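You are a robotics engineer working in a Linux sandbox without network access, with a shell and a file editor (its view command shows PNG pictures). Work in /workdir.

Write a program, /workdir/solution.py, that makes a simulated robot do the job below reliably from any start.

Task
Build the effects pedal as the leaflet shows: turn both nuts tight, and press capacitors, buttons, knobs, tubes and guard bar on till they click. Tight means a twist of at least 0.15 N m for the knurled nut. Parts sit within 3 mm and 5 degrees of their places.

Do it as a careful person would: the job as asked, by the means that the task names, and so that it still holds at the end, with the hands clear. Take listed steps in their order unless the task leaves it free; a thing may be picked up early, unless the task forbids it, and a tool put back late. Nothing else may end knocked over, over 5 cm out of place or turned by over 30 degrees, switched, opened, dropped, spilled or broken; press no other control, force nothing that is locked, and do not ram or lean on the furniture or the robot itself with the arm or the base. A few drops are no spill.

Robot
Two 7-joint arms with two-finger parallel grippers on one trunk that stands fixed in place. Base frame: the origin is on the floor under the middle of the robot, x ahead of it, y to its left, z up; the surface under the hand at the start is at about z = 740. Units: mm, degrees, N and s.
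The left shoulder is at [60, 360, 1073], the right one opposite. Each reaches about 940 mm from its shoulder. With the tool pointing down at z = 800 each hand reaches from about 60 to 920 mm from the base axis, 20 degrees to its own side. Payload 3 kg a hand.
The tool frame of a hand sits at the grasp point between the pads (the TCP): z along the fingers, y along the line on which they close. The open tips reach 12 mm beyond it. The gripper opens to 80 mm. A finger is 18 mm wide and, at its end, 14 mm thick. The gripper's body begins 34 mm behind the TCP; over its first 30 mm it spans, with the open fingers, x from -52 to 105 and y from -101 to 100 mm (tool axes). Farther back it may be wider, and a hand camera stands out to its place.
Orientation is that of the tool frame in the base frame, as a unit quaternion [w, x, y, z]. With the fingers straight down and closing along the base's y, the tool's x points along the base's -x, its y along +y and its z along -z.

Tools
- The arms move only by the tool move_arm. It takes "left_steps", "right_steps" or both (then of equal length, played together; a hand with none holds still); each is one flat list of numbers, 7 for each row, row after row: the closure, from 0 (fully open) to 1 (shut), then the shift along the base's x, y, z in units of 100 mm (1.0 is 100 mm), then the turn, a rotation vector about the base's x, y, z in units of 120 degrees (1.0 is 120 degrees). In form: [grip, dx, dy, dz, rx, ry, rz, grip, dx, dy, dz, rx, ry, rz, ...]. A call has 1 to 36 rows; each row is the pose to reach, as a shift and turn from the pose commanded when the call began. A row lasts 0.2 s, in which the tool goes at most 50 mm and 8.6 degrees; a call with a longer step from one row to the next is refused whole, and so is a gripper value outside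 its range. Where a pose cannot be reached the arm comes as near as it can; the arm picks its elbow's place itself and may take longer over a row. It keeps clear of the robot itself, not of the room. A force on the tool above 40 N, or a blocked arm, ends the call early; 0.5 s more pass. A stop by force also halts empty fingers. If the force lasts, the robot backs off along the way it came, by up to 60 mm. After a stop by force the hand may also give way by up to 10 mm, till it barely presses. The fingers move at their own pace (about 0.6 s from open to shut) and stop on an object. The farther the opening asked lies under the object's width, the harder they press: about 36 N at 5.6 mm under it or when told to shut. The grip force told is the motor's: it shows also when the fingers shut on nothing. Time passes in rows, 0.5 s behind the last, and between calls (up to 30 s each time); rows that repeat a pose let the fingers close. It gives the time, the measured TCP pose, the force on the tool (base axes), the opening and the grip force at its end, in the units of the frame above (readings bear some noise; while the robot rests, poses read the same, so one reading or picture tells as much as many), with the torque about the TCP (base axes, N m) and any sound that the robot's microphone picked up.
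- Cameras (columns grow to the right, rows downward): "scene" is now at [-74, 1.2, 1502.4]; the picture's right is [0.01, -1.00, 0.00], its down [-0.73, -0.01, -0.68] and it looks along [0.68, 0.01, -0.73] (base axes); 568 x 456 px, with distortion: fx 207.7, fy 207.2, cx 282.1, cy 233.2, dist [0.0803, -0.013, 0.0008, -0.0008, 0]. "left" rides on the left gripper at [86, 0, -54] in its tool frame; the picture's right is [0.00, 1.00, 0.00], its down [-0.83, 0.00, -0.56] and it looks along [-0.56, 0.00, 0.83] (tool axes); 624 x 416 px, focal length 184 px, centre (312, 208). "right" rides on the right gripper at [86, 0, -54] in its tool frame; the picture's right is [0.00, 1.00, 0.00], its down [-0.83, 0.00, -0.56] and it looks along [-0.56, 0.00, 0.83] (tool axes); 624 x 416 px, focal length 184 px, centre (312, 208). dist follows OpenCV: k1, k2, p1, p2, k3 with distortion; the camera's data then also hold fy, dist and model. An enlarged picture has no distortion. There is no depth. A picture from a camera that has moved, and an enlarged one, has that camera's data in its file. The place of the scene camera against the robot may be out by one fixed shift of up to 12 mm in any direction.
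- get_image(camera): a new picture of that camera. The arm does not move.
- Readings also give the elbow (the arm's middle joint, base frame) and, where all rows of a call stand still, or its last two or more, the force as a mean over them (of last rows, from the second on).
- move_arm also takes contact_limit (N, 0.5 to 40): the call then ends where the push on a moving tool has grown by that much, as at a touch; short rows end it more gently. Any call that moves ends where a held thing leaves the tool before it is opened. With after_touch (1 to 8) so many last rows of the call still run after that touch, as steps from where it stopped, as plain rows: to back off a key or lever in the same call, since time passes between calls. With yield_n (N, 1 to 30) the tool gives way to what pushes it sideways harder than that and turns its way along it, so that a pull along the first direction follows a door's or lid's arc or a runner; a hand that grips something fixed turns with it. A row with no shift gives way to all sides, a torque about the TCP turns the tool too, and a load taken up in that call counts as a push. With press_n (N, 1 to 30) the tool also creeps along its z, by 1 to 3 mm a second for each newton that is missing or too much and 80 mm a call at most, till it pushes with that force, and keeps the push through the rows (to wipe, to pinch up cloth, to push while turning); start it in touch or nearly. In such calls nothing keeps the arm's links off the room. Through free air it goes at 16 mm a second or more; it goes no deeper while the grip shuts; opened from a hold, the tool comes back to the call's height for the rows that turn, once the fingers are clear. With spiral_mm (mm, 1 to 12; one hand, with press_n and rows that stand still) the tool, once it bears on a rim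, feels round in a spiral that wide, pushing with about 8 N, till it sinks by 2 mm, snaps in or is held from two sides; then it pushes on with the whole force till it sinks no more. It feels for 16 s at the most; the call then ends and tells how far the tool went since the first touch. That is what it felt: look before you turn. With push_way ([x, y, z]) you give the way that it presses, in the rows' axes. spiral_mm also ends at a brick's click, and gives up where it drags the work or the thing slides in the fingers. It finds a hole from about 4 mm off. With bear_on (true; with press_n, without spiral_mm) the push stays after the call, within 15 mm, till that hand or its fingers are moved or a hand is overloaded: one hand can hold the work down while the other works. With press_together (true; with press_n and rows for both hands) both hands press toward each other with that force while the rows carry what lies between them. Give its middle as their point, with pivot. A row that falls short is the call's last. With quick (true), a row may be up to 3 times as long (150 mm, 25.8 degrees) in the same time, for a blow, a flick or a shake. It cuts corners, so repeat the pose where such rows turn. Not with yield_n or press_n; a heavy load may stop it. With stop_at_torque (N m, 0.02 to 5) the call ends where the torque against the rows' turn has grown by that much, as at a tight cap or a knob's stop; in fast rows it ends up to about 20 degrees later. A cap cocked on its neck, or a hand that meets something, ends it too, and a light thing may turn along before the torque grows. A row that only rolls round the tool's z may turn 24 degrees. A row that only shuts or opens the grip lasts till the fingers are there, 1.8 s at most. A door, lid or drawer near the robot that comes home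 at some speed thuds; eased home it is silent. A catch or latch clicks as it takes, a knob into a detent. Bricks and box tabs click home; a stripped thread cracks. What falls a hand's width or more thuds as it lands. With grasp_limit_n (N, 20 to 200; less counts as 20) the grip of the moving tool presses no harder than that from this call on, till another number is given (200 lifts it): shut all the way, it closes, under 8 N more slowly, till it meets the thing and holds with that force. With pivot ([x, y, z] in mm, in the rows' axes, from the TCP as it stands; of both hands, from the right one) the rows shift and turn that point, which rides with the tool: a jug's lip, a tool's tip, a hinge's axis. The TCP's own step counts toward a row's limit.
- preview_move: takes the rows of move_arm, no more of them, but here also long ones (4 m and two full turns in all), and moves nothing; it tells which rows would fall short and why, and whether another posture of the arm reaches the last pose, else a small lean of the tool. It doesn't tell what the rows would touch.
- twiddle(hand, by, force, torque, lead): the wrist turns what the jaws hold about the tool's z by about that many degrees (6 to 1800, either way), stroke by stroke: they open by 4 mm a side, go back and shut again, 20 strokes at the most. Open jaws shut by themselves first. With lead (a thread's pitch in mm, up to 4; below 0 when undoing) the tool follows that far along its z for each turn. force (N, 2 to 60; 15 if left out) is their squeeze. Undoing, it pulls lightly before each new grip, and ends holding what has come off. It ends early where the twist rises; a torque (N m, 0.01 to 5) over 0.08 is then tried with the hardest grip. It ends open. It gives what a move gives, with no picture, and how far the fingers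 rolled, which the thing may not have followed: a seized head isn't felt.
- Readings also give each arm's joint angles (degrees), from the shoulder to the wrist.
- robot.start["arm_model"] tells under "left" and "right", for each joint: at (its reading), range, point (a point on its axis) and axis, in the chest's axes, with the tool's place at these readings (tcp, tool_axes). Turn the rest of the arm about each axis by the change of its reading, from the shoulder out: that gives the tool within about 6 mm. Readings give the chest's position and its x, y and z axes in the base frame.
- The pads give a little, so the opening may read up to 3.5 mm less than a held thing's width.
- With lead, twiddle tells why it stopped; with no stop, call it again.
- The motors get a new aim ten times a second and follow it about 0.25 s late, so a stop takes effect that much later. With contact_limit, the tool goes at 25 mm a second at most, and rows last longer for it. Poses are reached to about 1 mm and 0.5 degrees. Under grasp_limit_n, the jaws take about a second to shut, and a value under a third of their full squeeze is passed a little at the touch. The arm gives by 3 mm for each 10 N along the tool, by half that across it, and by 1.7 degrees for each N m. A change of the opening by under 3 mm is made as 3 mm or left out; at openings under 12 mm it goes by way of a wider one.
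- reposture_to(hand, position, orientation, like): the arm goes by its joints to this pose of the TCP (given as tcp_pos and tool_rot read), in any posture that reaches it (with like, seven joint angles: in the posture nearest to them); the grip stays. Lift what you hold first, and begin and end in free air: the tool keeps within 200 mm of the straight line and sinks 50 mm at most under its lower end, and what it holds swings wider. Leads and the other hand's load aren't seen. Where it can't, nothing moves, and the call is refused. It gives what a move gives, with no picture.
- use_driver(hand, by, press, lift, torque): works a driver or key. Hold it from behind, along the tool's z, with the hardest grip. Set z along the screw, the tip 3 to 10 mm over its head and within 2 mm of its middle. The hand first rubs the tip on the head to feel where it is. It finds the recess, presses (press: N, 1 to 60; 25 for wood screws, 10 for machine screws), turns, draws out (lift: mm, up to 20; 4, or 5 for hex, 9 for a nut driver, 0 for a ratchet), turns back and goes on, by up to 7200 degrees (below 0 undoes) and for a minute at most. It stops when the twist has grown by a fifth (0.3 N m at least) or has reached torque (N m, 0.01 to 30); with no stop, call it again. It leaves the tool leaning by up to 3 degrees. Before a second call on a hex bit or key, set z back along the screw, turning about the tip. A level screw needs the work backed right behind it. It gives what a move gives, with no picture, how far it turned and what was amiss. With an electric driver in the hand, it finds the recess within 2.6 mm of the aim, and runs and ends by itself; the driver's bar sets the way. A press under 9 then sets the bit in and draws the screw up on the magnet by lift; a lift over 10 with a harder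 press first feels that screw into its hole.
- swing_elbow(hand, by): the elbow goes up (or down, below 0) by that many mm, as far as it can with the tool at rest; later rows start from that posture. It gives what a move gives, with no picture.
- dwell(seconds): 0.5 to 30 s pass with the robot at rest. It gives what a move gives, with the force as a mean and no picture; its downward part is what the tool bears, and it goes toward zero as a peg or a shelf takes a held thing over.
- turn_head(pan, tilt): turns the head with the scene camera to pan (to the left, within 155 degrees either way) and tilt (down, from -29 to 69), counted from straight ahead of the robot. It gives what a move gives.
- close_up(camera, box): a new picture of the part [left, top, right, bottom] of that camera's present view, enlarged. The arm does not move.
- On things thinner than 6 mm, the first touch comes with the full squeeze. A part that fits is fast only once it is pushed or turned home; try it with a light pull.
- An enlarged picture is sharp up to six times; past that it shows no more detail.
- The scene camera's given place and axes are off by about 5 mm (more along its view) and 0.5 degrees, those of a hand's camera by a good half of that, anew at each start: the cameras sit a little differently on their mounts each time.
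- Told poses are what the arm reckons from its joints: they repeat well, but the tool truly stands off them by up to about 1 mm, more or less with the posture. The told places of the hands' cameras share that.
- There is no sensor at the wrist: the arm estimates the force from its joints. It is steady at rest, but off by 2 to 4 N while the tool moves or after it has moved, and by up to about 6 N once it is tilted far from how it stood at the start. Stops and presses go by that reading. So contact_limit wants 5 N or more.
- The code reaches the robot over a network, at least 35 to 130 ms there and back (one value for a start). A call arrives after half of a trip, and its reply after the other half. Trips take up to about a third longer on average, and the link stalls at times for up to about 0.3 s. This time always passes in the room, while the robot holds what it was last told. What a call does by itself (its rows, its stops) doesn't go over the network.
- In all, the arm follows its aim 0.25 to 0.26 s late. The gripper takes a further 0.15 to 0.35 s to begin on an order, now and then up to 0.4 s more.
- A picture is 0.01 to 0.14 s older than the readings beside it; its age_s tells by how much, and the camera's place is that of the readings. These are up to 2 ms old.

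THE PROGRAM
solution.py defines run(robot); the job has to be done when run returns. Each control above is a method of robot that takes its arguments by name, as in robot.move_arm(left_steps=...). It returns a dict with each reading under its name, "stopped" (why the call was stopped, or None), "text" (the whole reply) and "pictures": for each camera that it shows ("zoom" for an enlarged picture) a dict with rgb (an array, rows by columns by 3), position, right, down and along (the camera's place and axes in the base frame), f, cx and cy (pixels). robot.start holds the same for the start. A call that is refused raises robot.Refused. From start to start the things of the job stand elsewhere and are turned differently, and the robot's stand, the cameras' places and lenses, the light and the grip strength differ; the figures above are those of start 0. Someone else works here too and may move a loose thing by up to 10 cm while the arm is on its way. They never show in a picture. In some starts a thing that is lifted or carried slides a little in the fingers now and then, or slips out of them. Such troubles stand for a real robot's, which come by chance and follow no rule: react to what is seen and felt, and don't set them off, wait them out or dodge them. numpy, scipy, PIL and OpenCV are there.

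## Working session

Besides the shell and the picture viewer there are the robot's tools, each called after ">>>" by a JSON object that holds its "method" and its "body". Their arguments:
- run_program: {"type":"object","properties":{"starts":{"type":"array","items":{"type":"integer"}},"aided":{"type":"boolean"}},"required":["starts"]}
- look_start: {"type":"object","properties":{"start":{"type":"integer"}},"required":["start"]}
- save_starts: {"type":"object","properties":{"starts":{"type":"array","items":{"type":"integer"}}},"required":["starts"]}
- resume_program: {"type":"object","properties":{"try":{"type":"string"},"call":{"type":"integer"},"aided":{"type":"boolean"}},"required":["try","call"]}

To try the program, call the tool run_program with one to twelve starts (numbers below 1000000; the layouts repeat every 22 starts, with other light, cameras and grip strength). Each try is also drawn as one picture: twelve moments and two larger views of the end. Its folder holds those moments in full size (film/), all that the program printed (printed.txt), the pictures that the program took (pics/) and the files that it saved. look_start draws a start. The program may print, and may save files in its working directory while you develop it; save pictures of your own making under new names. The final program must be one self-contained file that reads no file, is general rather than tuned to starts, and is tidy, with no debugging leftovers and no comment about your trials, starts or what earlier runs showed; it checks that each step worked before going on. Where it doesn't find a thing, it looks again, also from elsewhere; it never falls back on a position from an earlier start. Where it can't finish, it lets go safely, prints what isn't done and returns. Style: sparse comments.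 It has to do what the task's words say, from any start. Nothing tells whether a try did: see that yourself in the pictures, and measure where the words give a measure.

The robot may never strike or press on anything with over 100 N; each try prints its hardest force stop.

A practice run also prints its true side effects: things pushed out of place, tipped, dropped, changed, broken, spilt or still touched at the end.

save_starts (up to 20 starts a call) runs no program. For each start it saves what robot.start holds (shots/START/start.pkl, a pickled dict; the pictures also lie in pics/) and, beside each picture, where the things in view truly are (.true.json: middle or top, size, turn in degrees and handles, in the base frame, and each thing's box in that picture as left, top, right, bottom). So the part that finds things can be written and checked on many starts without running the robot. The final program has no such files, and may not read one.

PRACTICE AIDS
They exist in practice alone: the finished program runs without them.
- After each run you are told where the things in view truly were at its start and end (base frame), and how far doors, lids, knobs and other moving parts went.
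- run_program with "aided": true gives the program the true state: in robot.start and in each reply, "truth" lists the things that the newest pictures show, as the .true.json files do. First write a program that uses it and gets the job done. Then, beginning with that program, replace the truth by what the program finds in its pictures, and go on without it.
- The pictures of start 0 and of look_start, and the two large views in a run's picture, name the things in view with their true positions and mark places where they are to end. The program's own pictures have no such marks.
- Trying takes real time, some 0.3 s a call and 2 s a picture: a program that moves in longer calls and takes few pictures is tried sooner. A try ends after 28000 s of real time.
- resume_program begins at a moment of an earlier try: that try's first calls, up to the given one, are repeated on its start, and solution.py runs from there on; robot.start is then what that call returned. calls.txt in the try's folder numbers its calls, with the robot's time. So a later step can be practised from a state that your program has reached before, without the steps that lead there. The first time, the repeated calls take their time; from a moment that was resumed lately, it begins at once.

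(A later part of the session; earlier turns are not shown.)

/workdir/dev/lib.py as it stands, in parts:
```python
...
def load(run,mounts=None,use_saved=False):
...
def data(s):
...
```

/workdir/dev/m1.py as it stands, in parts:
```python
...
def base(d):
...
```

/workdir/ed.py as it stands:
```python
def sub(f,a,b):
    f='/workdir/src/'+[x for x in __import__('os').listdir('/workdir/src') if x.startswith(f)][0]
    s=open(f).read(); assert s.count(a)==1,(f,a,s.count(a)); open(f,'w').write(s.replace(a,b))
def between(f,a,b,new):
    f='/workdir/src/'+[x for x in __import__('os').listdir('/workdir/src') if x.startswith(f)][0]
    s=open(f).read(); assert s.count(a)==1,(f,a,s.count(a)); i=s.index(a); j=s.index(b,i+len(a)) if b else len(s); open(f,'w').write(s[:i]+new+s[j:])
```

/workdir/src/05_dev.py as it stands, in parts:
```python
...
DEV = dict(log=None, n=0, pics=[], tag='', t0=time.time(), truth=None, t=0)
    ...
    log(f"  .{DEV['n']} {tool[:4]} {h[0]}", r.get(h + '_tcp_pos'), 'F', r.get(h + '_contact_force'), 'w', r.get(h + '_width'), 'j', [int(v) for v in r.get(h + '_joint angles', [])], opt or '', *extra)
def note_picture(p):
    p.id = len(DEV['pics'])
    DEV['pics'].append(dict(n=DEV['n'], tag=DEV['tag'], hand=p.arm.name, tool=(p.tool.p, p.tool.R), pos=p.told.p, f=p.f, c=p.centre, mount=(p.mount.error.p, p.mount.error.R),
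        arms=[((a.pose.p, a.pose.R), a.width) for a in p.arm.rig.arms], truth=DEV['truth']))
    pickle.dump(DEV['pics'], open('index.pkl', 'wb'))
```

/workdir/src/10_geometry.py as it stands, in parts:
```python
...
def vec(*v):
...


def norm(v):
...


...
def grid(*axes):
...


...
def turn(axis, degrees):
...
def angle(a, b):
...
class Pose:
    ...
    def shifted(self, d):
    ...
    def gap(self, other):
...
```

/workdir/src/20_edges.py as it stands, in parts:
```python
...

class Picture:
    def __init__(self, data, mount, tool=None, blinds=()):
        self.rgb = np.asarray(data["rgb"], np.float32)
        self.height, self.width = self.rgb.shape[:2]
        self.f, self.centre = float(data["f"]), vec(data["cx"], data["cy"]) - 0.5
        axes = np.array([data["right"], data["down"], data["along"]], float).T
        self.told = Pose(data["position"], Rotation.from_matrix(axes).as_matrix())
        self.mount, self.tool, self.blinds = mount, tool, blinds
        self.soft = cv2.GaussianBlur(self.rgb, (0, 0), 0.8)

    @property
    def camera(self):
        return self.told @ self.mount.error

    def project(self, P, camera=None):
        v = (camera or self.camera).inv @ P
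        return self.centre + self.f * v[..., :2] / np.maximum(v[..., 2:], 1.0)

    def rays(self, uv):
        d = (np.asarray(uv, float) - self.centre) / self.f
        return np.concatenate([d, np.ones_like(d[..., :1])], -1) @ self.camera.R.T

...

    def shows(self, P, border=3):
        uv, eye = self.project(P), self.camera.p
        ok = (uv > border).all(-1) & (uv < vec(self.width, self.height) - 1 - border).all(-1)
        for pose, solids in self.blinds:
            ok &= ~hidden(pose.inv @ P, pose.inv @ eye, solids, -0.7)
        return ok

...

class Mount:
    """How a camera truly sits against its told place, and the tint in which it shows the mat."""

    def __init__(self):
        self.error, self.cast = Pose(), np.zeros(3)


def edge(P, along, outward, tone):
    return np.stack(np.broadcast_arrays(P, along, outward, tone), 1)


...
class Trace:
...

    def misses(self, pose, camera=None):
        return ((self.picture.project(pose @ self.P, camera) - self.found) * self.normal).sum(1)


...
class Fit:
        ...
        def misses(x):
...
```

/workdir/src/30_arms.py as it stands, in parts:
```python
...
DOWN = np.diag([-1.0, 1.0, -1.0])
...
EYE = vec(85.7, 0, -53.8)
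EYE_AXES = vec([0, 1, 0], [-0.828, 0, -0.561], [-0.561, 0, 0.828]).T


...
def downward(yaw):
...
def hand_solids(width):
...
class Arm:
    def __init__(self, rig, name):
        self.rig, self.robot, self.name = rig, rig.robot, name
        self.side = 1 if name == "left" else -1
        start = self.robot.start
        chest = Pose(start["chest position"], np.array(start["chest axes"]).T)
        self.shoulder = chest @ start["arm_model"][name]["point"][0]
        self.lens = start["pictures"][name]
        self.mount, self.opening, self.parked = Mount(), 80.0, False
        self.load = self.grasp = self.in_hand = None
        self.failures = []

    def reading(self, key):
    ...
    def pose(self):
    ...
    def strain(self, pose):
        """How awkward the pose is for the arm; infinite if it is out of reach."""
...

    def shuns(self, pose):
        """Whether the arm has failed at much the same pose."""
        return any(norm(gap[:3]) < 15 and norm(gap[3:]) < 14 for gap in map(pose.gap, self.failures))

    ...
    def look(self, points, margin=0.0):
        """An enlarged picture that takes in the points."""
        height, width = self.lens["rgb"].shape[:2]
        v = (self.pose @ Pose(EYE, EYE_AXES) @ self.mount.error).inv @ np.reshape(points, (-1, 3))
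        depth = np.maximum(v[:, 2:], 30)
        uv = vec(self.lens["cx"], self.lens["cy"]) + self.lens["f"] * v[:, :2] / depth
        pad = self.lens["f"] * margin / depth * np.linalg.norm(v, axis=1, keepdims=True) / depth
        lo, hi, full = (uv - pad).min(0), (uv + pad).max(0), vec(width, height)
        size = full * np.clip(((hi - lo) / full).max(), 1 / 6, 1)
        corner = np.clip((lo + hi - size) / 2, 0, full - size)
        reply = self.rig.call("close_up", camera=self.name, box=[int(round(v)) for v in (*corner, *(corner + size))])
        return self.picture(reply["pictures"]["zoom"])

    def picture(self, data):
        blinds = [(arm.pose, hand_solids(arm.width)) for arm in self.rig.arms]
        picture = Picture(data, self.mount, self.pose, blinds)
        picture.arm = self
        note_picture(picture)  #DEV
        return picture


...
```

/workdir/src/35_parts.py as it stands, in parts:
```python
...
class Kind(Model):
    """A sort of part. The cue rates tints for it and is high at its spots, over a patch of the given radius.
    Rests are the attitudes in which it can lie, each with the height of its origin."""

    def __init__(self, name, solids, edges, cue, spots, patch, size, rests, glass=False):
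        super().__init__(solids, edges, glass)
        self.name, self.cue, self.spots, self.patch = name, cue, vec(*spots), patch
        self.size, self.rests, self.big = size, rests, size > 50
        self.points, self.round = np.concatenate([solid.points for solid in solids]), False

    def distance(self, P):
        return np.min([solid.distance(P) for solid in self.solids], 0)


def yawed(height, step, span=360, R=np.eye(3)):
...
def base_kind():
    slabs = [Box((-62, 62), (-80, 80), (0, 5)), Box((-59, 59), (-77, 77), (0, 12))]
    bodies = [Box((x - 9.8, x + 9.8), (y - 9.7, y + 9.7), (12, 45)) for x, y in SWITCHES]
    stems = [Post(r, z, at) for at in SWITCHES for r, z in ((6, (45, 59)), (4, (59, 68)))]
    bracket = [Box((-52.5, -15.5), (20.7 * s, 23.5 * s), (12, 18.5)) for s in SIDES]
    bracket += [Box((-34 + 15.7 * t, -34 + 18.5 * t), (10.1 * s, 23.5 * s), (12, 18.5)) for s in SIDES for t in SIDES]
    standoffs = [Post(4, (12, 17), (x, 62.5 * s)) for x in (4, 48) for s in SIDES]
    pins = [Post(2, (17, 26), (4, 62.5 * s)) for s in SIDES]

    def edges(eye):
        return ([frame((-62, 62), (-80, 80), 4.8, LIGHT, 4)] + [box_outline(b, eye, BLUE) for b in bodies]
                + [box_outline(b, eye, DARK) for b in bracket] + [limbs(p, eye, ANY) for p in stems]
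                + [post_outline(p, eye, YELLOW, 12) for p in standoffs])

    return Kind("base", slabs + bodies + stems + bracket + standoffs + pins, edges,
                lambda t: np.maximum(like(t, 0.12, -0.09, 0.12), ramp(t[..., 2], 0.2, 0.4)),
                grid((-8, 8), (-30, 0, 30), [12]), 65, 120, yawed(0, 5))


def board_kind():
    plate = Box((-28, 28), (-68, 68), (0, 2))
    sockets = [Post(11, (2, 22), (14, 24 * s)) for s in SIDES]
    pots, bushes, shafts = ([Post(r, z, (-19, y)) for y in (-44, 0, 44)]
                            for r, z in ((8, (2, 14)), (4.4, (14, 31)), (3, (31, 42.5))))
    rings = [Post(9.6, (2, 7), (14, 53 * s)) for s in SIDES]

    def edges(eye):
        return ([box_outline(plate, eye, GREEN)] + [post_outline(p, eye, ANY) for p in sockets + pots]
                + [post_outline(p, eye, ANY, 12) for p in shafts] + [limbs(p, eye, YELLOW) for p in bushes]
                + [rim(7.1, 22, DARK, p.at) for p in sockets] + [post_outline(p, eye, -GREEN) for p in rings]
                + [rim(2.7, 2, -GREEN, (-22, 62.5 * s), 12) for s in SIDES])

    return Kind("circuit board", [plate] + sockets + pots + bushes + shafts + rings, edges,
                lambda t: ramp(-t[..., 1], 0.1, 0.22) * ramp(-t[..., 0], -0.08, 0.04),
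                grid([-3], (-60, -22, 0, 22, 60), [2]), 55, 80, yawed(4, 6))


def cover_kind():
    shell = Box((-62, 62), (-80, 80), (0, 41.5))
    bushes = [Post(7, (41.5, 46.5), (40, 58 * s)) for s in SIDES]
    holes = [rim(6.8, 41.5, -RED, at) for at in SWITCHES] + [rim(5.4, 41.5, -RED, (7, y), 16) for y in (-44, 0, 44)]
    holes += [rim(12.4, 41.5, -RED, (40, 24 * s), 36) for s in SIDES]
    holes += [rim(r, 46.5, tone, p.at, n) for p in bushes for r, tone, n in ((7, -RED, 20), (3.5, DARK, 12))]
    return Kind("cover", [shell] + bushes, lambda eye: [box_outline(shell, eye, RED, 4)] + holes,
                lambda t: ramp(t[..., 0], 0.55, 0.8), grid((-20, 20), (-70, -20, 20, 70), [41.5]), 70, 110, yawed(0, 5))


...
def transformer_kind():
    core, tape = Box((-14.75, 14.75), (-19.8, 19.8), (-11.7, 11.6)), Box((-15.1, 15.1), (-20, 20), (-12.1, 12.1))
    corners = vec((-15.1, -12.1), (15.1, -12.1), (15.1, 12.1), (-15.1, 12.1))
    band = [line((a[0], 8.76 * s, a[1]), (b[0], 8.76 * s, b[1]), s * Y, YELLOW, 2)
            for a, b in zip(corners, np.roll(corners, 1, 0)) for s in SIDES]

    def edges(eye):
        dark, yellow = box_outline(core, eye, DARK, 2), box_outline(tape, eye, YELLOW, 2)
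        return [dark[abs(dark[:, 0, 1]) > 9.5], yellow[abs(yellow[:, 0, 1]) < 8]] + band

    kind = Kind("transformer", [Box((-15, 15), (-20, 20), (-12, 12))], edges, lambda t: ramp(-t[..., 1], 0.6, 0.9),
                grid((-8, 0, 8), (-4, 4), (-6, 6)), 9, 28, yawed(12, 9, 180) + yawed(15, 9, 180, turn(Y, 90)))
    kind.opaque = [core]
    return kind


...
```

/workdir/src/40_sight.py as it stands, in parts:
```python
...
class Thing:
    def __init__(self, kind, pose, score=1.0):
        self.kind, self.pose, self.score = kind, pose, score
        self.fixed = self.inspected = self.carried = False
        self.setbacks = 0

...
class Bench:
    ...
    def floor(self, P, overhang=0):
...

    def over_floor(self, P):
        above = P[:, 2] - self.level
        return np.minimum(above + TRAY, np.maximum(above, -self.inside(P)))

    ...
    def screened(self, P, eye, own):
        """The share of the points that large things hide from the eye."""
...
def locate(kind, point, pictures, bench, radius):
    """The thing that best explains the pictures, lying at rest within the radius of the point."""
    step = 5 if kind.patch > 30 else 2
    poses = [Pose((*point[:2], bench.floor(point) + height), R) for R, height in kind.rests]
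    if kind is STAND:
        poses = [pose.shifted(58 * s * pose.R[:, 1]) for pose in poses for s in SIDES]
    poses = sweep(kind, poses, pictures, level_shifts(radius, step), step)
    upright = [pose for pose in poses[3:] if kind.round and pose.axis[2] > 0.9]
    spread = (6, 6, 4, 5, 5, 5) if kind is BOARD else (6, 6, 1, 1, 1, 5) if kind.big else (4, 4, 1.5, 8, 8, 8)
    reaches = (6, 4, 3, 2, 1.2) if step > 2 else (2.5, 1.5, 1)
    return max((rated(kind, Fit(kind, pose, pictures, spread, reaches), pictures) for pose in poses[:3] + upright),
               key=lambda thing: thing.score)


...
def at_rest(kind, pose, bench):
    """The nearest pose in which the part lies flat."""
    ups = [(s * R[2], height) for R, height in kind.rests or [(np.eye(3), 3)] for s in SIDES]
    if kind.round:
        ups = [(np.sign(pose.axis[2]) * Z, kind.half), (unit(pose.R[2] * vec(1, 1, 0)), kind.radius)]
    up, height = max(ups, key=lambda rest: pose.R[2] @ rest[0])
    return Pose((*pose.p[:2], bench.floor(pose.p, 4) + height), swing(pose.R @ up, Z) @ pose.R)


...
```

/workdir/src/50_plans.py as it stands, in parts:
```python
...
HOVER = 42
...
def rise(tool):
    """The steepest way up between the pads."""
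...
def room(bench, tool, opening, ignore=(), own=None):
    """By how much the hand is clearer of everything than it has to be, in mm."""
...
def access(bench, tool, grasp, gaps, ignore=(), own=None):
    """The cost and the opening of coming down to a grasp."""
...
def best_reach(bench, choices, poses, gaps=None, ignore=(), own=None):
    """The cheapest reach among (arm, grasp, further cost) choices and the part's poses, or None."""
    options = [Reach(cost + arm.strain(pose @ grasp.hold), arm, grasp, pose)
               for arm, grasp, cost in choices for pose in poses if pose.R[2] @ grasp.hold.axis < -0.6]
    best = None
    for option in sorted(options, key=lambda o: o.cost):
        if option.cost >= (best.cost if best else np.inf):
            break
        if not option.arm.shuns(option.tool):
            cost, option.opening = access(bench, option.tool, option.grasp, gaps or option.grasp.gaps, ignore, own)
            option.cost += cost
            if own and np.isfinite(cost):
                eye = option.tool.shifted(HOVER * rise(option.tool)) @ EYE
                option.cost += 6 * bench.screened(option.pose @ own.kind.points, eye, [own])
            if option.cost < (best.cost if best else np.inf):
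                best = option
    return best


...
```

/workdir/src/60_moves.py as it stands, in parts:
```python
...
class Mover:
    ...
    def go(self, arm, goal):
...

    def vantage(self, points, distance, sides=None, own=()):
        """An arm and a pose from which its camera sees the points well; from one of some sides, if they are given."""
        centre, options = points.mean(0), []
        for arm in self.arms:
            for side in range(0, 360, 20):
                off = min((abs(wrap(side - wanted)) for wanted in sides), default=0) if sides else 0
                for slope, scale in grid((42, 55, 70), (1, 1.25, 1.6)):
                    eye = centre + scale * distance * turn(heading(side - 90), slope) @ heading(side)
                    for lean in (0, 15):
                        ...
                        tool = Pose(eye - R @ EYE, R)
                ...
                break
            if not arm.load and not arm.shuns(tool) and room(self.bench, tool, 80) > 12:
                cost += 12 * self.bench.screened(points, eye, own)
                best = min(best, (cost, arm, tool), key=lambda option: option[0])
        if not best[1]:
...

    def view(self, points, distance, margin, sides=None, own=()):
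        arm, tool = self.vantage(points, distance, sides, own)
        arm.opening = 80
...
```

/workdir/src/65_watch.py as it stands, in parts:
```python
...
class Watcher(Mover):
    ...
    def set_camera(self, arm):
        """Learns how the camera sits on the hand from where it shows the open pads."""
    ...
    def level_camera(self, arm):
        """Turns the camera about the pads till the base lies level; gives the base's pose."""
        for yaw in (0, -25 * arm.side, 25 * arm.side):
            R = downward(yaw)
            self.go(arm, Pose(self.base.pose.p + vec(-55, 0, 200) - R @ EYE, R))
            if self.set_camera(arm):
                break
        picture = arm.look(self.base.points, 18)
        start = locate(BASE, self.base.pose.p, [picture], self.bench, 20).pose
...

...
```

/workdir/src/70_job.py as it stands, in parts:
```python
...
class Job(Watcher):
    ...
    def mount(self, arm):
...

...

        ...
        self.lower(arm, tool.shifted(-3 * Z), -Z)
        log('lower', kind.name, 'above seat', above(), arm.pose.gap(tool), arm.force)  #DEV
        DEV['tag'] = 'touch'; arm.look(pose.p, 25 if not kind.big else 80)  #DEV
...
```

```bash
cd /workdir; for r in 008_start1 009_start1 008_start14 009_start14 010_start14 010_start0 010_start2 010_start5 010_start9; do echo == $r; grep -B4 'left the tool' runs/$r/log.txt | sed -E 's/ j \[[^]]*\]//; s/; the commanded.*//; s/ +/ /g' | cut -c1-170; done
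```

```text
== 008_start1
pick nut left short -0.42 [-0. -0. 0.4 -0.2 0. 0. ]
 .225 move l [484.3, -69.5, 765.0] F [-0.3, -0.7, 2.9] w 21.3 
 .226 move l [484.1, -69.3, 772.3] F [0.4, -1.9, 0.7] w 21.3 
 .227 move l [484.6, -70.0, 807.1] F [0.2, -0.8, 0.5] w 21.3 
 .228 move l [540.8, 41.3, 849.0] F [1.2, -2.1, -0.1] w 0.0 stopped in row 9 (left hand): the held thing left the tool
== 009_start1
== 008_start14
 .36 move l [514.1, 236.1, 779.6] F [-3.1, 0.3, -1.2] w 79.9 {'contact_limit': 7}
pick circuit board left short 0.4 [-0.5 -0.9 -0.4 -0.1 -0. 0.1]
 .37 move l [514.1, 235.7, 779.6] F [-4.7, 0.5, 2.7] w 69.5 
 .38 move l [513.8, 235.7, 787.0] F [-2.3, -0.1, -3.4] w 69.5 
 .39 move l [514.1, 235.9, 821.5] F [-1.5, 0.9, -0.8] w 36.4 stopped in row 5 (left hand): the held thing left the tool
== 009_start14
== 010_start14
pick transformer left short 0.27 [-0.7 -0.3 -0.3 -0.1 0. -0.2]
 .62 move l [427.7, 59.6, 778.3] F [-1.4, -0.5, -0.8] w 29.2 
 .63 move l [427.6, 60.1, 786.1] F [-1.9, -0.8, -3.8] w 29.2 
 .64 move l [426.9, 58.9, 820.0] F [-3.8, -0.2, -2.5] w 29.2 
 .65 move l [463.4, 41.6, 825.4] F [-3.8, -0.1, -1.3] w 0.0 stopped in row 6 (left hand): the held thing left the tool
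--
pick capacitor left short 0.28 [ 0. 0.3 -0.3 0.1 -0.1 -0. ]
 .127 move l [480.9, -3.6, 762.8] F [-2.9, -1.2, -1.6] w 13.0 
 .128 move l [481.0, -3.1, 770.7] F [-1.7, -1.2, -2.0] w 13.0 
 .129 move l [481.5, -3.3, 804.1] F [-2.3, 0.8, -0.8] w 13.0 
 .130 move l [507.9, 2.6, 824.6] F [-2.9, 0.4, -0.8] w 0.0 stopped in row 5 (left hand): the held thing left the tool
== 010_start0
== 010_start2
== 010_start5
== 010_start9
```

```bash
cd /workdir; grep -E '^(lower|pressed|spiral|nut above|member|PLAN|TROUBLE)|heard|twid' runs/010_start0/log.txt | sed -E 's/ j \[[^]]*\]//; s/; the commanded.*//; s/stopped in row.*asked//; s/ +/ /g; s/\[ /[/g; s/ \]/]/g; s/above seat//' | cut -c1-190 | grep -v '^member base\|^member circ' | head -150
```

```text
PLAN circuit board [556.6 212.6 756.9] ('left', 0.9, 80) t 62.7
lower circuit board  -0.03 [-0.1 -0. 0. -0.1 0.2 -0.2] [0.6 -0.1 1.7]
PLAN transformer [524. -38.1 760.7] ('left', 4.0, 40) t 99.8
lower transformer  -0.35 [-0.2 -0.5 0.3 0.1 0.4 -0.1] [0.8 0.9 -0.9]
member transformer 0.77 1.0 [-0.4 -0. -0.4 0. -0.6 -0.]
PLAN capacitor [771.8 -10.9 756.1] None t 137.3
TROUBLE the fingers shut at 0 mm on the capacitor
PLAN capacitor [755.1 37.9 756.2] None t 173.5
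PLAN capacitor [538.8 19.5 756.] ('left', 1.4, np.float64(24.0)) t 209.7
lower capacitor  2.14 [-0.3 -0.2 -2.1 -0.3 0.1 0.] [0.9 0.1 1.4]
pressed 10  [0.5 0.4 1.8] [-3.4 -2.2 10.3]
 .160 move r [697.6, -9.4, 793.7] F [-4.8, -2.0, 19.0] w 12.8 {'press_n': 20, 'push_way': [0, 0, -1]} heard: snap
pressed 20  [0.1 0.3 0.7] [-4.8 -2. 19.]
member capacitor 0.6 1.0 [0. -0. 0.3 -0. -0.1 0.]
PLAN capacitor [723.9 53.7 756.3] ('left', 2.1, np.float64(24.0)) t 269.4
 .199 move r [697.5, -116.2, 794.3] F [1.3, -0.1, 0.5] w 12.8 {'contact_limit': 7} heard: snap 
lower capacitor  0.81 [0.1 -0.1 -0.8 -0.2 0. 0.1] [1.3 -0.1 0.5]
member capacitor 0.97 1.0 [0.1 -0. 0.3 0.1 -0.1 -0.]
PLAN cover [689.8 185. 750.4] ('left', 1.6, 34) t 333.2
lower cover  0.32 [-0.3 0.5 -0.3 0.1 -0.2 0.] [0.1 -0.5 -1.1]
member cover 0.84 0.86 [-0.2 0. 0.1 0.1 0.3 -0.]
PLAN nut [477.6 -331.4 754.4] ('right', 2.0, 34) t 385.6
lower nut  11.67 [0.3 -0.2 -11.7 0.3 0.1 0.2] [0.4 -1.3 0.7]
 .253 twid r [620.0, -111.9, 822.1] F [-0.9, -1.6, -0.8] w 34.5 {'by': 360, 'lead': 2, 'torque': 0.3} fingers rolled: 360.0 strokes: 3
nut above [-1.4 2.7 8.7] 34.5
 .256 twid r [620.4, -113.6, 812.9] F [1.5, -0.2, -0.8] w 34.8 {'by': 900, 'lead': 1, 'torque': 0.3} fingers rolled: 900.0 strokes: 6
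nut above [-1. 1. -0.5] 34.8
 .260 twid r [620.5, -114.1, 811.6] F [-0.5, 0.8, -0.8] w 34.8 {'by': 900, 'lead': 1, 'torque': 0.3} fingers rolled: 900.0 strokes: 6
nut above [-0.9 0.5 -1.8] 34.8
 .264 twid r [619.2, -114.4, 813.5] F [0.8, -0.2, -0.2] w 34.5 {'by': 900, 'lead': 1, 'torque': 0.3} fingers rolled: 900.0 strokes: 7
nut above [-2.2 0.2 0.1] 34.5
 .268 twid r [619.2, -115.0, 814.3] F [-1.4, -0.9, 0.0] w 35.4 {'by': 900, 'lead': 1, 'torque': 0.3} fingers rolled: 414.0 strokes: 6 stopped: the twist at the wrist rose to the torque asked
nut above [-2.2 -0.4 0.9] 35.4
member nut 0.9 1.0 [-0.1 -0. 1. 0.6 -0.3 -0.]
PLAN nut [533.5 -301. 754.4] ('right', 2.1, 34) t 691.4
lower nut  11.97 [0.2 0.2 -12. -0. -0.1 0.] [-0.1 -1.1 -0.2]
 .292 twid r [621.0, -9.4, 823.1] F [0.3, -0.4, -0.2] w 36.5 {'by': 360, 'lead': 2, 'torque': 0.3} fingers rolled: 360.0 strokes: 3
nut above [-0.5 2.4 10.7] 36.5
 .296 twid r [621.5, -10.0, 810.4] F [-1.2, -1.2, -0.7] w 34.8 {'by': 900, 'lead': 1, 'torque': 0.3} fingers rolled: 900.0 strokes: 6
nut above [-0. 1.8 -2.] 34.8
 .300 twid r [621.0, -10.4, 811.0] F [-0.2, -1.2, 1.0] w 34.8 {'by': 900, 'lead': 1, 'torque': 0.3} fingers rolled: 900.0 strokes: 6
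nut above [-0.5 1.4 -1.4] 34.8
 .304 twid r [621.9, -11.2, 812.4] F [-0.5, -0.5, 0.4] w 34.5 {'by': 900, 'lead': 1, 'torque': 0.3} fingers rolled: 338.0 strokes: 4 stopped: the twist at the wrist rose to the torque asked 
nut above [0.4 0.6 -0.] 34.5
member nut 0.89 1.0 [-0.1 0.1 0.1 -0.3 -0.7 -0.]
PLAN button [755.6 -173.1 756.9] ('right', 0.3, 33.0) t 910.6
lower button  1.47 [-1.2 -0. -1.5 0. -0.2 0.2] [-0.4 -0.8 0.1]
pressed 10  [1.6 0.7 1.2] [-0.6 -1.8 9.]
pressed 20  [4. 1.2 -1.2] [3. 0.1 15.9]
pressed 30  [7.6 0.4 -11.3] [10.1 -0.2 20.5]
member button 0.19 1.0 [-0.1 -0. 3.5 -0.1 -0. -0.]
PLAN button [672.6 -334.8 756.8] ('right', 0.1, 33.0) t 947.4
lower button  0.51 [0.2 -0.4 -0.5 0.1 -0. 0.2] [0. -1.3 1.]
 .356 move r [620.1, -114.1, 823.4] F [-3.8, -2.7, 8.9] w 22.0 {'press_n': 10, 'push_way': [0, 0, -1]} heard: snap
pressed 10  [-0.5 0.4 -0.9] [-3.8 -2.7 8.9]
member button 0.77 1.0 [-0.3 -0.1 -0.4 0.1 -0.1 0.]
PLAN cream knob [481.7 -246.2 758.] ('right', 0.2, 29.0) t 979.9
lower cream knob  0.55 [0.2 -1.4 -0.6 0.2 -0.3 -0.1] [-0.8 -0.8 1.8]
 .382 move r [664.6, -19.8, 813.9] F [-5.1, -3.1, 9.0] w 17.7 {'press_n': 10, 'push_way': [0, 0, -1]} heard: snap
pressed 10  [-0.2 1.7 -0.7] [-5.1 -3.1 9.]
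member cream knob 0.99 1.0 [0. 0.1 1.2 0.1 -0. -0.]
PLAN yellow knob [792.9 -273.9 757.8] ('right', 1.0, 29.0) t 1013.7
lower yellow knob  1.3 [0.3 -0.9 -1.3 -0.1 -0.1 -0.2] [-0.4 -0.6 0.7]
 .408 move r [664.0, -64.5, 814.3] F [-3.2, -2.2, 9.0] w 18.0 {'press_n': 10, 'push_way': [0, 0, -1]} heard: snap
pressed 10  [0.2 1. 0.2] [-3.2 -2.2 9.]
member yellow knob 0.81 1.0 [-0.1 0.2 1.4 0.2 -0.1 -0.]
PLAN teal knob [828.7 -319.4 749.7] None t 1050.0
TROUBLE there is no way to take the teal knob
PLAN teal knob [828.7 -319.4 749.7] None t 1050.0
TROUBLE there is no way to take the teal knob
PLAN teal knob [828.7 -319.4 749.7] None t 1050.0
TROUBLE there is no way to take the teal knob
PLAN teal knob [828.7 -319.4 749.7] None t 1050.0
TROUBLE there is no way to take the teal knob
PLAN teal knob [828.7 -319.4 749.7] None t 1050.0
TROUBLE there is no way to take the teal knob
PLAN teal knob [828.7 -319.4 749.7] None t 1050.0
TROUBLE there is no way to take the teal knob
PLAN teal knob [828.7 -319.4 749.7] None t 1050.0
TROUBLE there is no way to take the teal knob
PLAN teal knob [828.7 -319.4 749.7] None t 1050.0
TROUBLE there is no way to take the teal knob
PLAN tube [485.1 -103.9 759.8] ('left', 1.2, np.float64(30.6)) t 1064.7
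lower tube  1.07 [-0.5 -1.6 -1.1 -0.2 -0. -0.1] [-0.5 -1.2 0.9]
pressed 10  [0.9 1.7 0.8] [-3.8 -2.8 9.4]
 .457 move r [697.2, -87.4, 822.5] F [-8.2, -4.1, 19.2] w 19.7 {'press_n': 20, 'push_way': [0, 0, -1]} heard: snap
pressed 20  [1.1 1.8 -0.3] [-8.2 -4.1 19.2]
member tube 0.55 1.0 [-0.2 0.2 1.5 -0.3 -0.6 0.]
PLAN tube [704.4 -274.7 759.6] None t 1139.2
PLAN tube [524.9 38.1 759.5] ('right', 0.3, np.float64(30.6)) t 1170.9
lower tube  5.78 [0.2 0.1 -5.8 0.2 -0.1 0.1] [1.8 1.6 0.3]
pressed 10  [0.6 -0.8 5.9] [1.1 1.9 9.1]
pressed 20  [0.8 -0.9 5.8] [-3.5 4.9 20.6]
pressed 30  [1.6 -1.2 5.6] [-5.8 6.6 29.9]
member tube 0.29 1.0 [0.1 0. 0.8 0. 0.5 -0.]
PLAN guard bar [740.4 -290. 752.5] ('right', 0.9, 22) t 1238.7
member cover 0.6 1.56 [0. -0.2 0. 0. 0. 0.]
lower guard bar  2.96 [-0. -2.4 -3. 0.1 0.1 0.] [-1. -0.2 -0.3]
pressed 10  [0.4 2.6 2.7] [-3.7 -0.3 9.1]
pressed 20  [0.9 3.2 1.6] [-5.2 -1.9 18.6]
 .547 move r [697.7, -64.3, 851.0] F [-7.9, -2.0, 18.5] w 7.5 {'press_n': 30, 'push_way': [0, 0, -1]} heard: snap
pressed 30  [0.7 3.5 -5.3] [-7.9 -2. 18.5]
member guard bar 0.79 1.0 [0.2 0.1 -0.8 -1.5 -0.2 -0.2]
```

```bash
cd /workdir; cp -r src /tmp/src_010
python - <<'E'
from ed import *
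between('20','class Picture:','    def project','''class Picture:
    def __init__(self, data, mount, tool, blinds):
        self.rgb = np.asarray(data["rgb"], np.float32)
        self.height, self.width = self.rgb.shape[:2]
        self.f, self.centre = float(data["f"]), vec(data["cx"], data["cy"]) - 0.5
        self.mount, self.tool, self.blinds = mount, tool, blinds
        self.soft = cv2.GaussianBlur(self.rgb, (0, 0), 0.8)

    @property
    def camera(self):
        return self.tool @ self.mount.pose

''')
sub('20','''    def project(self, P, camera=None):
        v = (camera or self.camera).inv @ P''','''    def project(self, P):
        v = self.camera.inv @ P''')
between('20','    def rays(self, uv):','    def shows','')
between('20','class Mount:','def edge(','''class Mount:
    """Where a camera sits on its hand, and the tint in which it shows the mat."""

    def __init__(self, pose):
        self.pose, self.cast = pose, np.zeros(3)


''')
sub('20','''    def misses(self, pose, camera=None):
        return ((self.picture.project(pose @ self.P, camera) - self.found)''','''    def misses(self, pose):
        return ((self.picture.project(pose @ self.P) - self.found)''')
sub('30','''EYE_AXES = vec([0, 1, 0], [-0.828, 0, -0.561], [-0.561, 0, 0.828]).T
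''','')
sub('30','''        self.lens = start["pictures"][name]
        self.mount, self.opening, self.parked = Mount(), 80.0, False
''','''        self.lens = start["pictures"][name]
        axes = Rotation.from_matrix(vec(*(self.lens[key] for key in ("right", "down", "along"))).T)
        self.mount = Mount(self.pose.inv @ Pose(self.lens["position"], axes.as_matrix()))
        self.opening, self.parked = 80.0, False
''')
sub('30','(self.pose @ Pose(EYE, EYE_AXES) @ self.mount.error).inv','(self.pose @ self.mount.pose).inv')
sub('30','''        return self.picture(reply["pictures"]["zoom"])

    def picture(self, data):
        blinds = [(arm.pose, hand_solids(arm.width)) for arm in self.rig.arms]
        picture = Picture(data, self.mount, self.pose, blinds)
        picture.arm = self
        note_picture(picture)  #DEV
''','''        blinds = [(arm.pose, hand_solids(arm.width)) for arm in self.rig.arms]
        picture = Picture(reply["pictures"]["zoom"], self.mount, self.pose, blinds)
        note_picture(picture, self)  #DEV
''')
between('05','def note_picture',None,'''def note_picture(p, arm):
    p.id = len(DEV['pics'])
    DEV['pics'].append(dict(n=DEV['n'], tag=DEV['tag'], hand=arm.name, tool=(p.tool.p, p.tool.R), cam=(p.mount.pose.p, p.mount.pose.R), cast=p.mount.cast,
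        arms=[((a.pose.p, a.pose.R), a.width) for a in arm.rig.arms], truth=DEV['truth'],
        loads=[a.load and (a.load.kind.name, a.in_hand.p.copy(), a.in_hand.R.copy()) for a in arm.rig.arms],
        things=[(t.kind.name, t.pose.p, t.pose.R, t.fixed) for t in DEV['job'].bench.things if t.kind.edges], level=DEV['job'].bench.level))
    DEV['tag'] = ''
    pickle.dump(DEV['pics'], open('index.pkl', 'wb'))
def true_of(name, near):
    ts = [t for t in DEV['truth'] or [] if name.split()[-1] in t['name'] and (name.split()[0] in t['name'])]
    if not ts: return ''
    t = min(ts, key=lambda t: np.linalg.norm(np.array(t['centre']) - near))
    return f"TRUE d {(np.array(t['centre']) - near).round(1)} tilt {t['tilt']} yaw {t['yaw']}"
''')
E
grep -n "mount.error\|\.told\|on_level\|\.rays(" src/*.py; cat dev/p1.py
```

```text
src/65_watch.py:92:            arm.mount.error = picture.told.inv @ picture.tool @ fit.pose.inv @ picture.camera
src/65_watch.py:109:        arm.mount.error = picture.told.inv @ level @ picture.camera
from s1 import *
class R0:
    def __init__(s,n): s.start=pickle.load(open(f'/workdir/shots/{n}/start.pkl','rb'))
def world(s,rng):
    B=true_base(s); bench=Bench(B); bench.mat=Pose(B+vec(-20,0,0)); bench.half=vec(169,348.5); bench.bare=bench.inside(bench.cells)>4
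    for t in true_things(s):
        k=NAME[t['name']]; c=np.array(t['centre']); R=turn(Z,t['yaw']+90)
        if k is STAND: bench.things+=[Thing(STAND,Pose(c-34*Z)),Thing(BAR,Pose(c-31*Z))]; continue
        if k in(BASE,BOARD,COVER): c=c-t['size'][2]/2*Z
        elif k.round and t['tilt']>60: R=turn(Z,rng.uniform(0,360))@turn(Y,90)
        elif t['tilt']>15: R=R@turn(R.T@Y,-t['tilt'])
        bench.things.append(Thing(k,Pose(c,R)))
    H=lambda so,p: Thing(Kind('holder',[so],None,None,[],0,25,[]),Pose(B+vec(*p,0)))
    bench.things+=[H(Post(14,(0,12)),p) for p in((-128,-277),(-64,-277))]+[H(Box((-18,18),(-4,4),(0,9)),p) for p in((-103,194),(-103,295))]+[Thing(LEAFLET,Pose(B+vec(200,0,-9)))]
    return bench,B
if 0:
  for s in map(int,sys.argv[1:]):
    t0=time.time(); rig=Rig(R0(s)); bench,B=world(s,np.random.default_rng(s)); out=[]
    for kind,places,entry in STEPS:
        seats=[Pose(B+p) for p in places]
        for th in list(bench.of(kind)):
            pl=Planner(bench,rig.arms,kind,seats); r=pl.pick(th,th.pose); txt=''
            if not r or r.cost>12:
                f=fetching(bench,rig.arms,th); p=f and putting(bench,f.arm,f.grasp,th,f.pose,lambda q:pl.pick(th,q))
                txt=f'F{f.arm.name[0]}{f.cost:.0f}' if f else 'NOFETCH'
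                if p: th.pose=p.pose; r=pl.pick(th,th.pose)
            if r:
                se=pl.taking(rig.other(r.arm)) if pl.lying(th.pose) else pl.seating(r.arm,r.grasp)
                seat=min(seats,key=lambda q:norm(q.p-se.pose.p)); txt+=f'{r.arm.name[0]}{"H" if se.arm is not r.arm else ""}{r.cost:.0f}'; ln=angle(se.tool.axis,-Z); txt+=f'^{ln:.0f}' if ln>3 else ''
            else: seat=seats[0]; txt+='FAIL'
            seats.remove(seat); th.pose=seat; out.append(kind.name[:3]+':'+txt)
    print(s,B[:2].astype(int),'%.0fs'%(time.time()-t0),*out,flush=True)
```

```bash
cd /workdir; python - <<'E'
from ed import *
# ---- arms: soft shunning
between('30','    def shuns(self, pose):','    def between','''    def dread(self, pose):
        """A cost for each time that the arm has failed at much the same pose."""
        return 5 * sum(norm(gap[:3]) < 15 and norm(gap[3:]) < 14 for gap in map(pose.gap, self.failures))

''')
# ---- parts: decks
sub('35','''    def __init__(self, name, solids, edges, cue, spots, patch, size, rests, glass=False):''','''    def __init__(self, name, solids, edges, cue, spots, patch, size, rests, glass=False, deck=None):''')
sub('35','''        self.size, self.rests, self.big = size, rests, size > 50
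''','''        self.size, self.rests, self.big, self.deck = size, rests, size > 50, deck
''')
sub('35','''    Rests are the attitudes in which it can lie, each with the height of its origin."""''','''    Rests are the attitudes in which it can lie, each with the height of its origin. Other things can lie on its deck."""''')
sub('35','''65, 120, yawed(0, 5))''','''65, 120, yawed(0, 5), deck=slabs[1])''')
sub('35','''55, 80, yawed(4, 6))''','''55, 80, yawed(4, 6), deck=plate)''')
sub('35','''70, 110, yawed(0, 5))''','''70, 110, yawed(0, 5),
                deck=shell)''')
sub('35','''28, yawed(12, 9, 180) + yawed(15, 9, 180, turn(Y, 90)))''','''28,
                yawed(12, 9, 180) + yawed(15, 9, 180, turn(Y, 90)) + yawed(20, 9, 180, turn(X, 90)))''')
# ---- sight
sub('40','''    def over_floor(self, P):''','''    def support(self, p):
        """The height of the surface under a point."""
        heights = [self.floor(p, 4)]
        for thing in self.things:
            deck, q = thing.kind.deck, thing.pose.inv @ p
            if deck and q[2] > deck.hi[2] and (abs(q[:2]) < deck.hi[:2]).all():
                heights.append((thing.pose @ vec(*q[:2], deck.hi[2]))[2])
        return max(heights)

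    def over_floor(self, P):''')
sub('40','''    poses = [Pose((*point[:2], bench.floor(point) + height), R) for R, height in kind.rests]''','''    ground = bench.floor(point) if kind.big else bench.support(point)
    poses = [Pose((*point[:2], ground + height), R) for R, height in kind.rests]''')
sub('40','''    return Pose((*pose.p[:2], bench.floor(pose.p, 4) + height), swing''','''    return Pose((*pose.p[:2], bench.support(pose.p) + height), swing''')
sub('40','''        self.fixed = self.inspected = self.carried = False
''','''        self.fixed = self.inspected = self.carried = False
''')
# ---- plans
sub('50','''        if not option.arm.shuns(option.tool):
            cost, option.opening = access(bench, option.tool, option.grasp, gaps or option.grasp.gaps, ignore, own)
            option.cost += cost
            if own and np.isfinite(cost):
                eye = option.tool.shifted(HOVER * rise(option.tool)) @ EYE
                option.cost += 6 * bench.screened(option.pose @ own.kind.points, eye, [own])
            if option.cost < (best.cost if best else np.inf):
                best = option
''','''        cost, option.opening = access(bench, option.tool, option.grasp, gaps or option.grasp.gaps, ignore, own)
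        option.cost += cost + option.arm.dread(option.tool)
        if own and np.isfinite(cost):
            eye = option.tool.shifted(HOVER * rise(option.tool)) @ EYE
            option.cost += 6 * bench.screened(option.pose @ own.kind.points, eye, [own])
        if option.cost < (best.cost if best else np.inf):
            best = option
''')
sub('60','''    def vantage(self, points, distance, sides=None, own=()):''','''    def vantage(self, points, distance, sides=None, own=(), arms=None):''')
sub('60','''        for arm in self.arms:
            for side in range(0, 360, 20):''','''        for arm in arms or self.arms:
            for side in range(0, 360, 20):''')
sub('60','''            if not arm.load and not arm.shuns(tool) and room(self.bench, tool, 80) > 12:
                cost += 12 * self.bench.screened(points, eye, own)
''','''            if not arm.load and room(self.bench, tool, 80) > 12:
                cost += 12 * self.bench.screened(points, eye, own) + 2 * arm.dread(tool)
''')
sub('60','''    def view(self, points, distance, margin, sides=None, own=()):
        arm, tool = self.vantage(points, distance, sides, own)''','''    def view(self, points, distance, margin, sides=None, own=(), arms=None):
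        arm, tool = self.vantage(points, distance, sides, own, arms)''')
sub('65','''            arm.mount.error = picture.told.inv @ picture.tool @ fit.pose.inv @ picture.camera''','''            arm.mount.pose = fit.pose.inv @ picture.camera''')
sub('65','''        arm.mount.error = picture.told.inv @ level @ picture.camera''','''        arm.mount.pose = picture.tool.inv @ level @ picture.camera''')
sub('65','''        for yaw in (0, -25 * arm.side, 25 * arm.side):
            R = downward(yaw)
            self.go(arm, Pose(self.base.pose.p + vec(-55, 0, 200) - R @ EYE, R))
            if self.set_camera(arm):
                break
''','''        tools = [Pose(self.base.pose.p + vec(-back, arm.side * aside, 200) - R @ EYE, R)
                 for back, aside, lean, yaw in grid((55, 90, 130), (0, 50), (0, -15), (0, -25, -50))
                 for R in [turn(Z, yaw * arm.side) @ turn(Y, lean) @ DOWN]]
        tools.sort(key=lambda tool: arm.strain(tool) + angle(tool @ EYE - self.base.pose.p, Z) / 10)
        for tool in tools[:9:4]:
            self.go(arm, tool)
            if self.set_camera(arm):
                break
''')
E
python truth.py | grep -A1 -E '^-- (0|10|12|13|18) ' | cut -c1-900
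```

```text
-- 0 [582.2, 158.8, 993.6] [494.6, -289.6, 1077.3] [-0.0, -0.1, 1072.8] [0.8, 47.3]
   tube [483, -104, 759] y-49 t92; tube [705, -274, 759] y110 t92; capacitor [772, -10, 756] y145 t90; capacitor [723, 53, 756] y123 t90; board [557, 211, 777] y63 t5; cream [481, -246, 757] y-93 t0; button [755, -173, 756] y64 t0; button [672, -335, 756] y96 t0; bar [740, -290, 783] y-90 t0; nut [533, -301, 754] y96 t0; nut [477, -332, 754] y-31 t0; base [655, -60, 783] y-90 t0; cover [690, 185, 772] y-90 t0; teal [829, -319, 749] y-103 t86; transformer [524, -37, 761] y139 t0; yellow [792, -274, 757] y-60 t0
--
-- 10 [554.5, 266.1, 1041.8] [539.4, -203.4, 1015.4] [0.1, 0.1, 1073.0] [4.1, 44.8]
   tube [580, -22, 759] y110 t92; tube [659, -150, 759] y-170 t92; capacitor [658, 90, 756] y-4 t90; capacitor [892, -90, 756] y-31 t90; board [606, 185, 770] y-63 t0; cream [863, 155, 757] y161 t0; button [627, -41, 756] y35 t0; button [622, 72, 756] y-178 t0; bar [840, -140, 783] y-90 t0; nut [729, -54, 754] y161 t0; nut [567, 51, 754] y19 t0; base [755, 90, 783] y-90 t0; cover [822, 339, 772] y-176 t0; teal [546, -109, 749] y-75 t86; transformer [756, 224, 761] y-105 t0; yellow [809, -102, 757] y172 t0
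--
-- 12 [578.1, 175.1, 1053.3] [495.0, -325.6, 1014.2] [-0.0, 0.0, 1073.3] [2.8, 44.3]
   tube [812, -136, 759] y143 t92; tube [589, -221, 759] y21 t92; capacitor [870, -260, 756] y-6 t90; capacitor [662, -117, 756] y-92 t90; board [625, 224, 770] y-173 t0; cream [668, -169, 757] y-12 t0; button [821, 108, 756] y156 t0; button [807, -211, 756] y-161 t0; bar [840, -240, 783] y-90 t0; nut [605, 114, 754] y-94 t0; nut [753, -265, 754] y62 t0; base [755, -10, 783] y-90 t0; cover [790, 235, 772] y-90 t0; teal [685, 119, 757] y11 t0; transformer [621, -67, 761] y-3 t0; yellow [597, -260, 757] y-91 t0
-- 13 [559.1, 223.4, 1064.7] [595.4, -356.4, 1074.7] [0.1, 0.0, 1072.9] [7.3, 47.8]
   tube [785, -124, 759] y-136 t92; tube [862, -57, 759] y-58 t92; capacitor [753, 109, 756] y93 t90; capacitor [588, -96, 756] y-33 t90; board [654, 142, 770] y-170 t0; cream [551, -160, 749] y86 t86; button [569, -3, 756] y-128 t0; button [756, -235, 756] y153 t0; bar [840, -240, 783] y-90 t0; nut [876, -299, 754] y174 t0; nut [888, -135, 754] y-127 t0; base [755, -10, 783] y-90 t0; cover [786, 276, 772] y170 t0; teal [645, -128, 757] y-164 t0; transformer [681, -207, 761] y-1 t0; yellow [711, -257, 757] y-146 t0
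--
-- 18 [617.9, 174.9, 1011.3] [509.5, -232.5, 999.1] [-0.0, -0.1, 1073.0] [-0.4, 45.4]
   tube [623, -38, 759] y168 t92; tube [600, -92, 759] y167 t92; capacitor [547, -179, 747] y165 t90; capacitor [619, -165, 756] y80 t90; board [655, 117, 770] y4 t0; cream [764, -180, 757] y167 t0; button [793, -220, 756] y-166 t0; button [696, -188, 756] y77 t0; bar [840, -240, 783] y-90 t0; nut [577, -267, 754] y-92 t0; nut [775, -124, 754] y26 t0; base [755, -10, 783] y-90 t0; cover [833, 261, 772] y97 t0; teal [843, -149, 757] y-120 t0; transformer [552, 262, 757] y80 t29; yellow [791, -280, 757] y-94 t0
```

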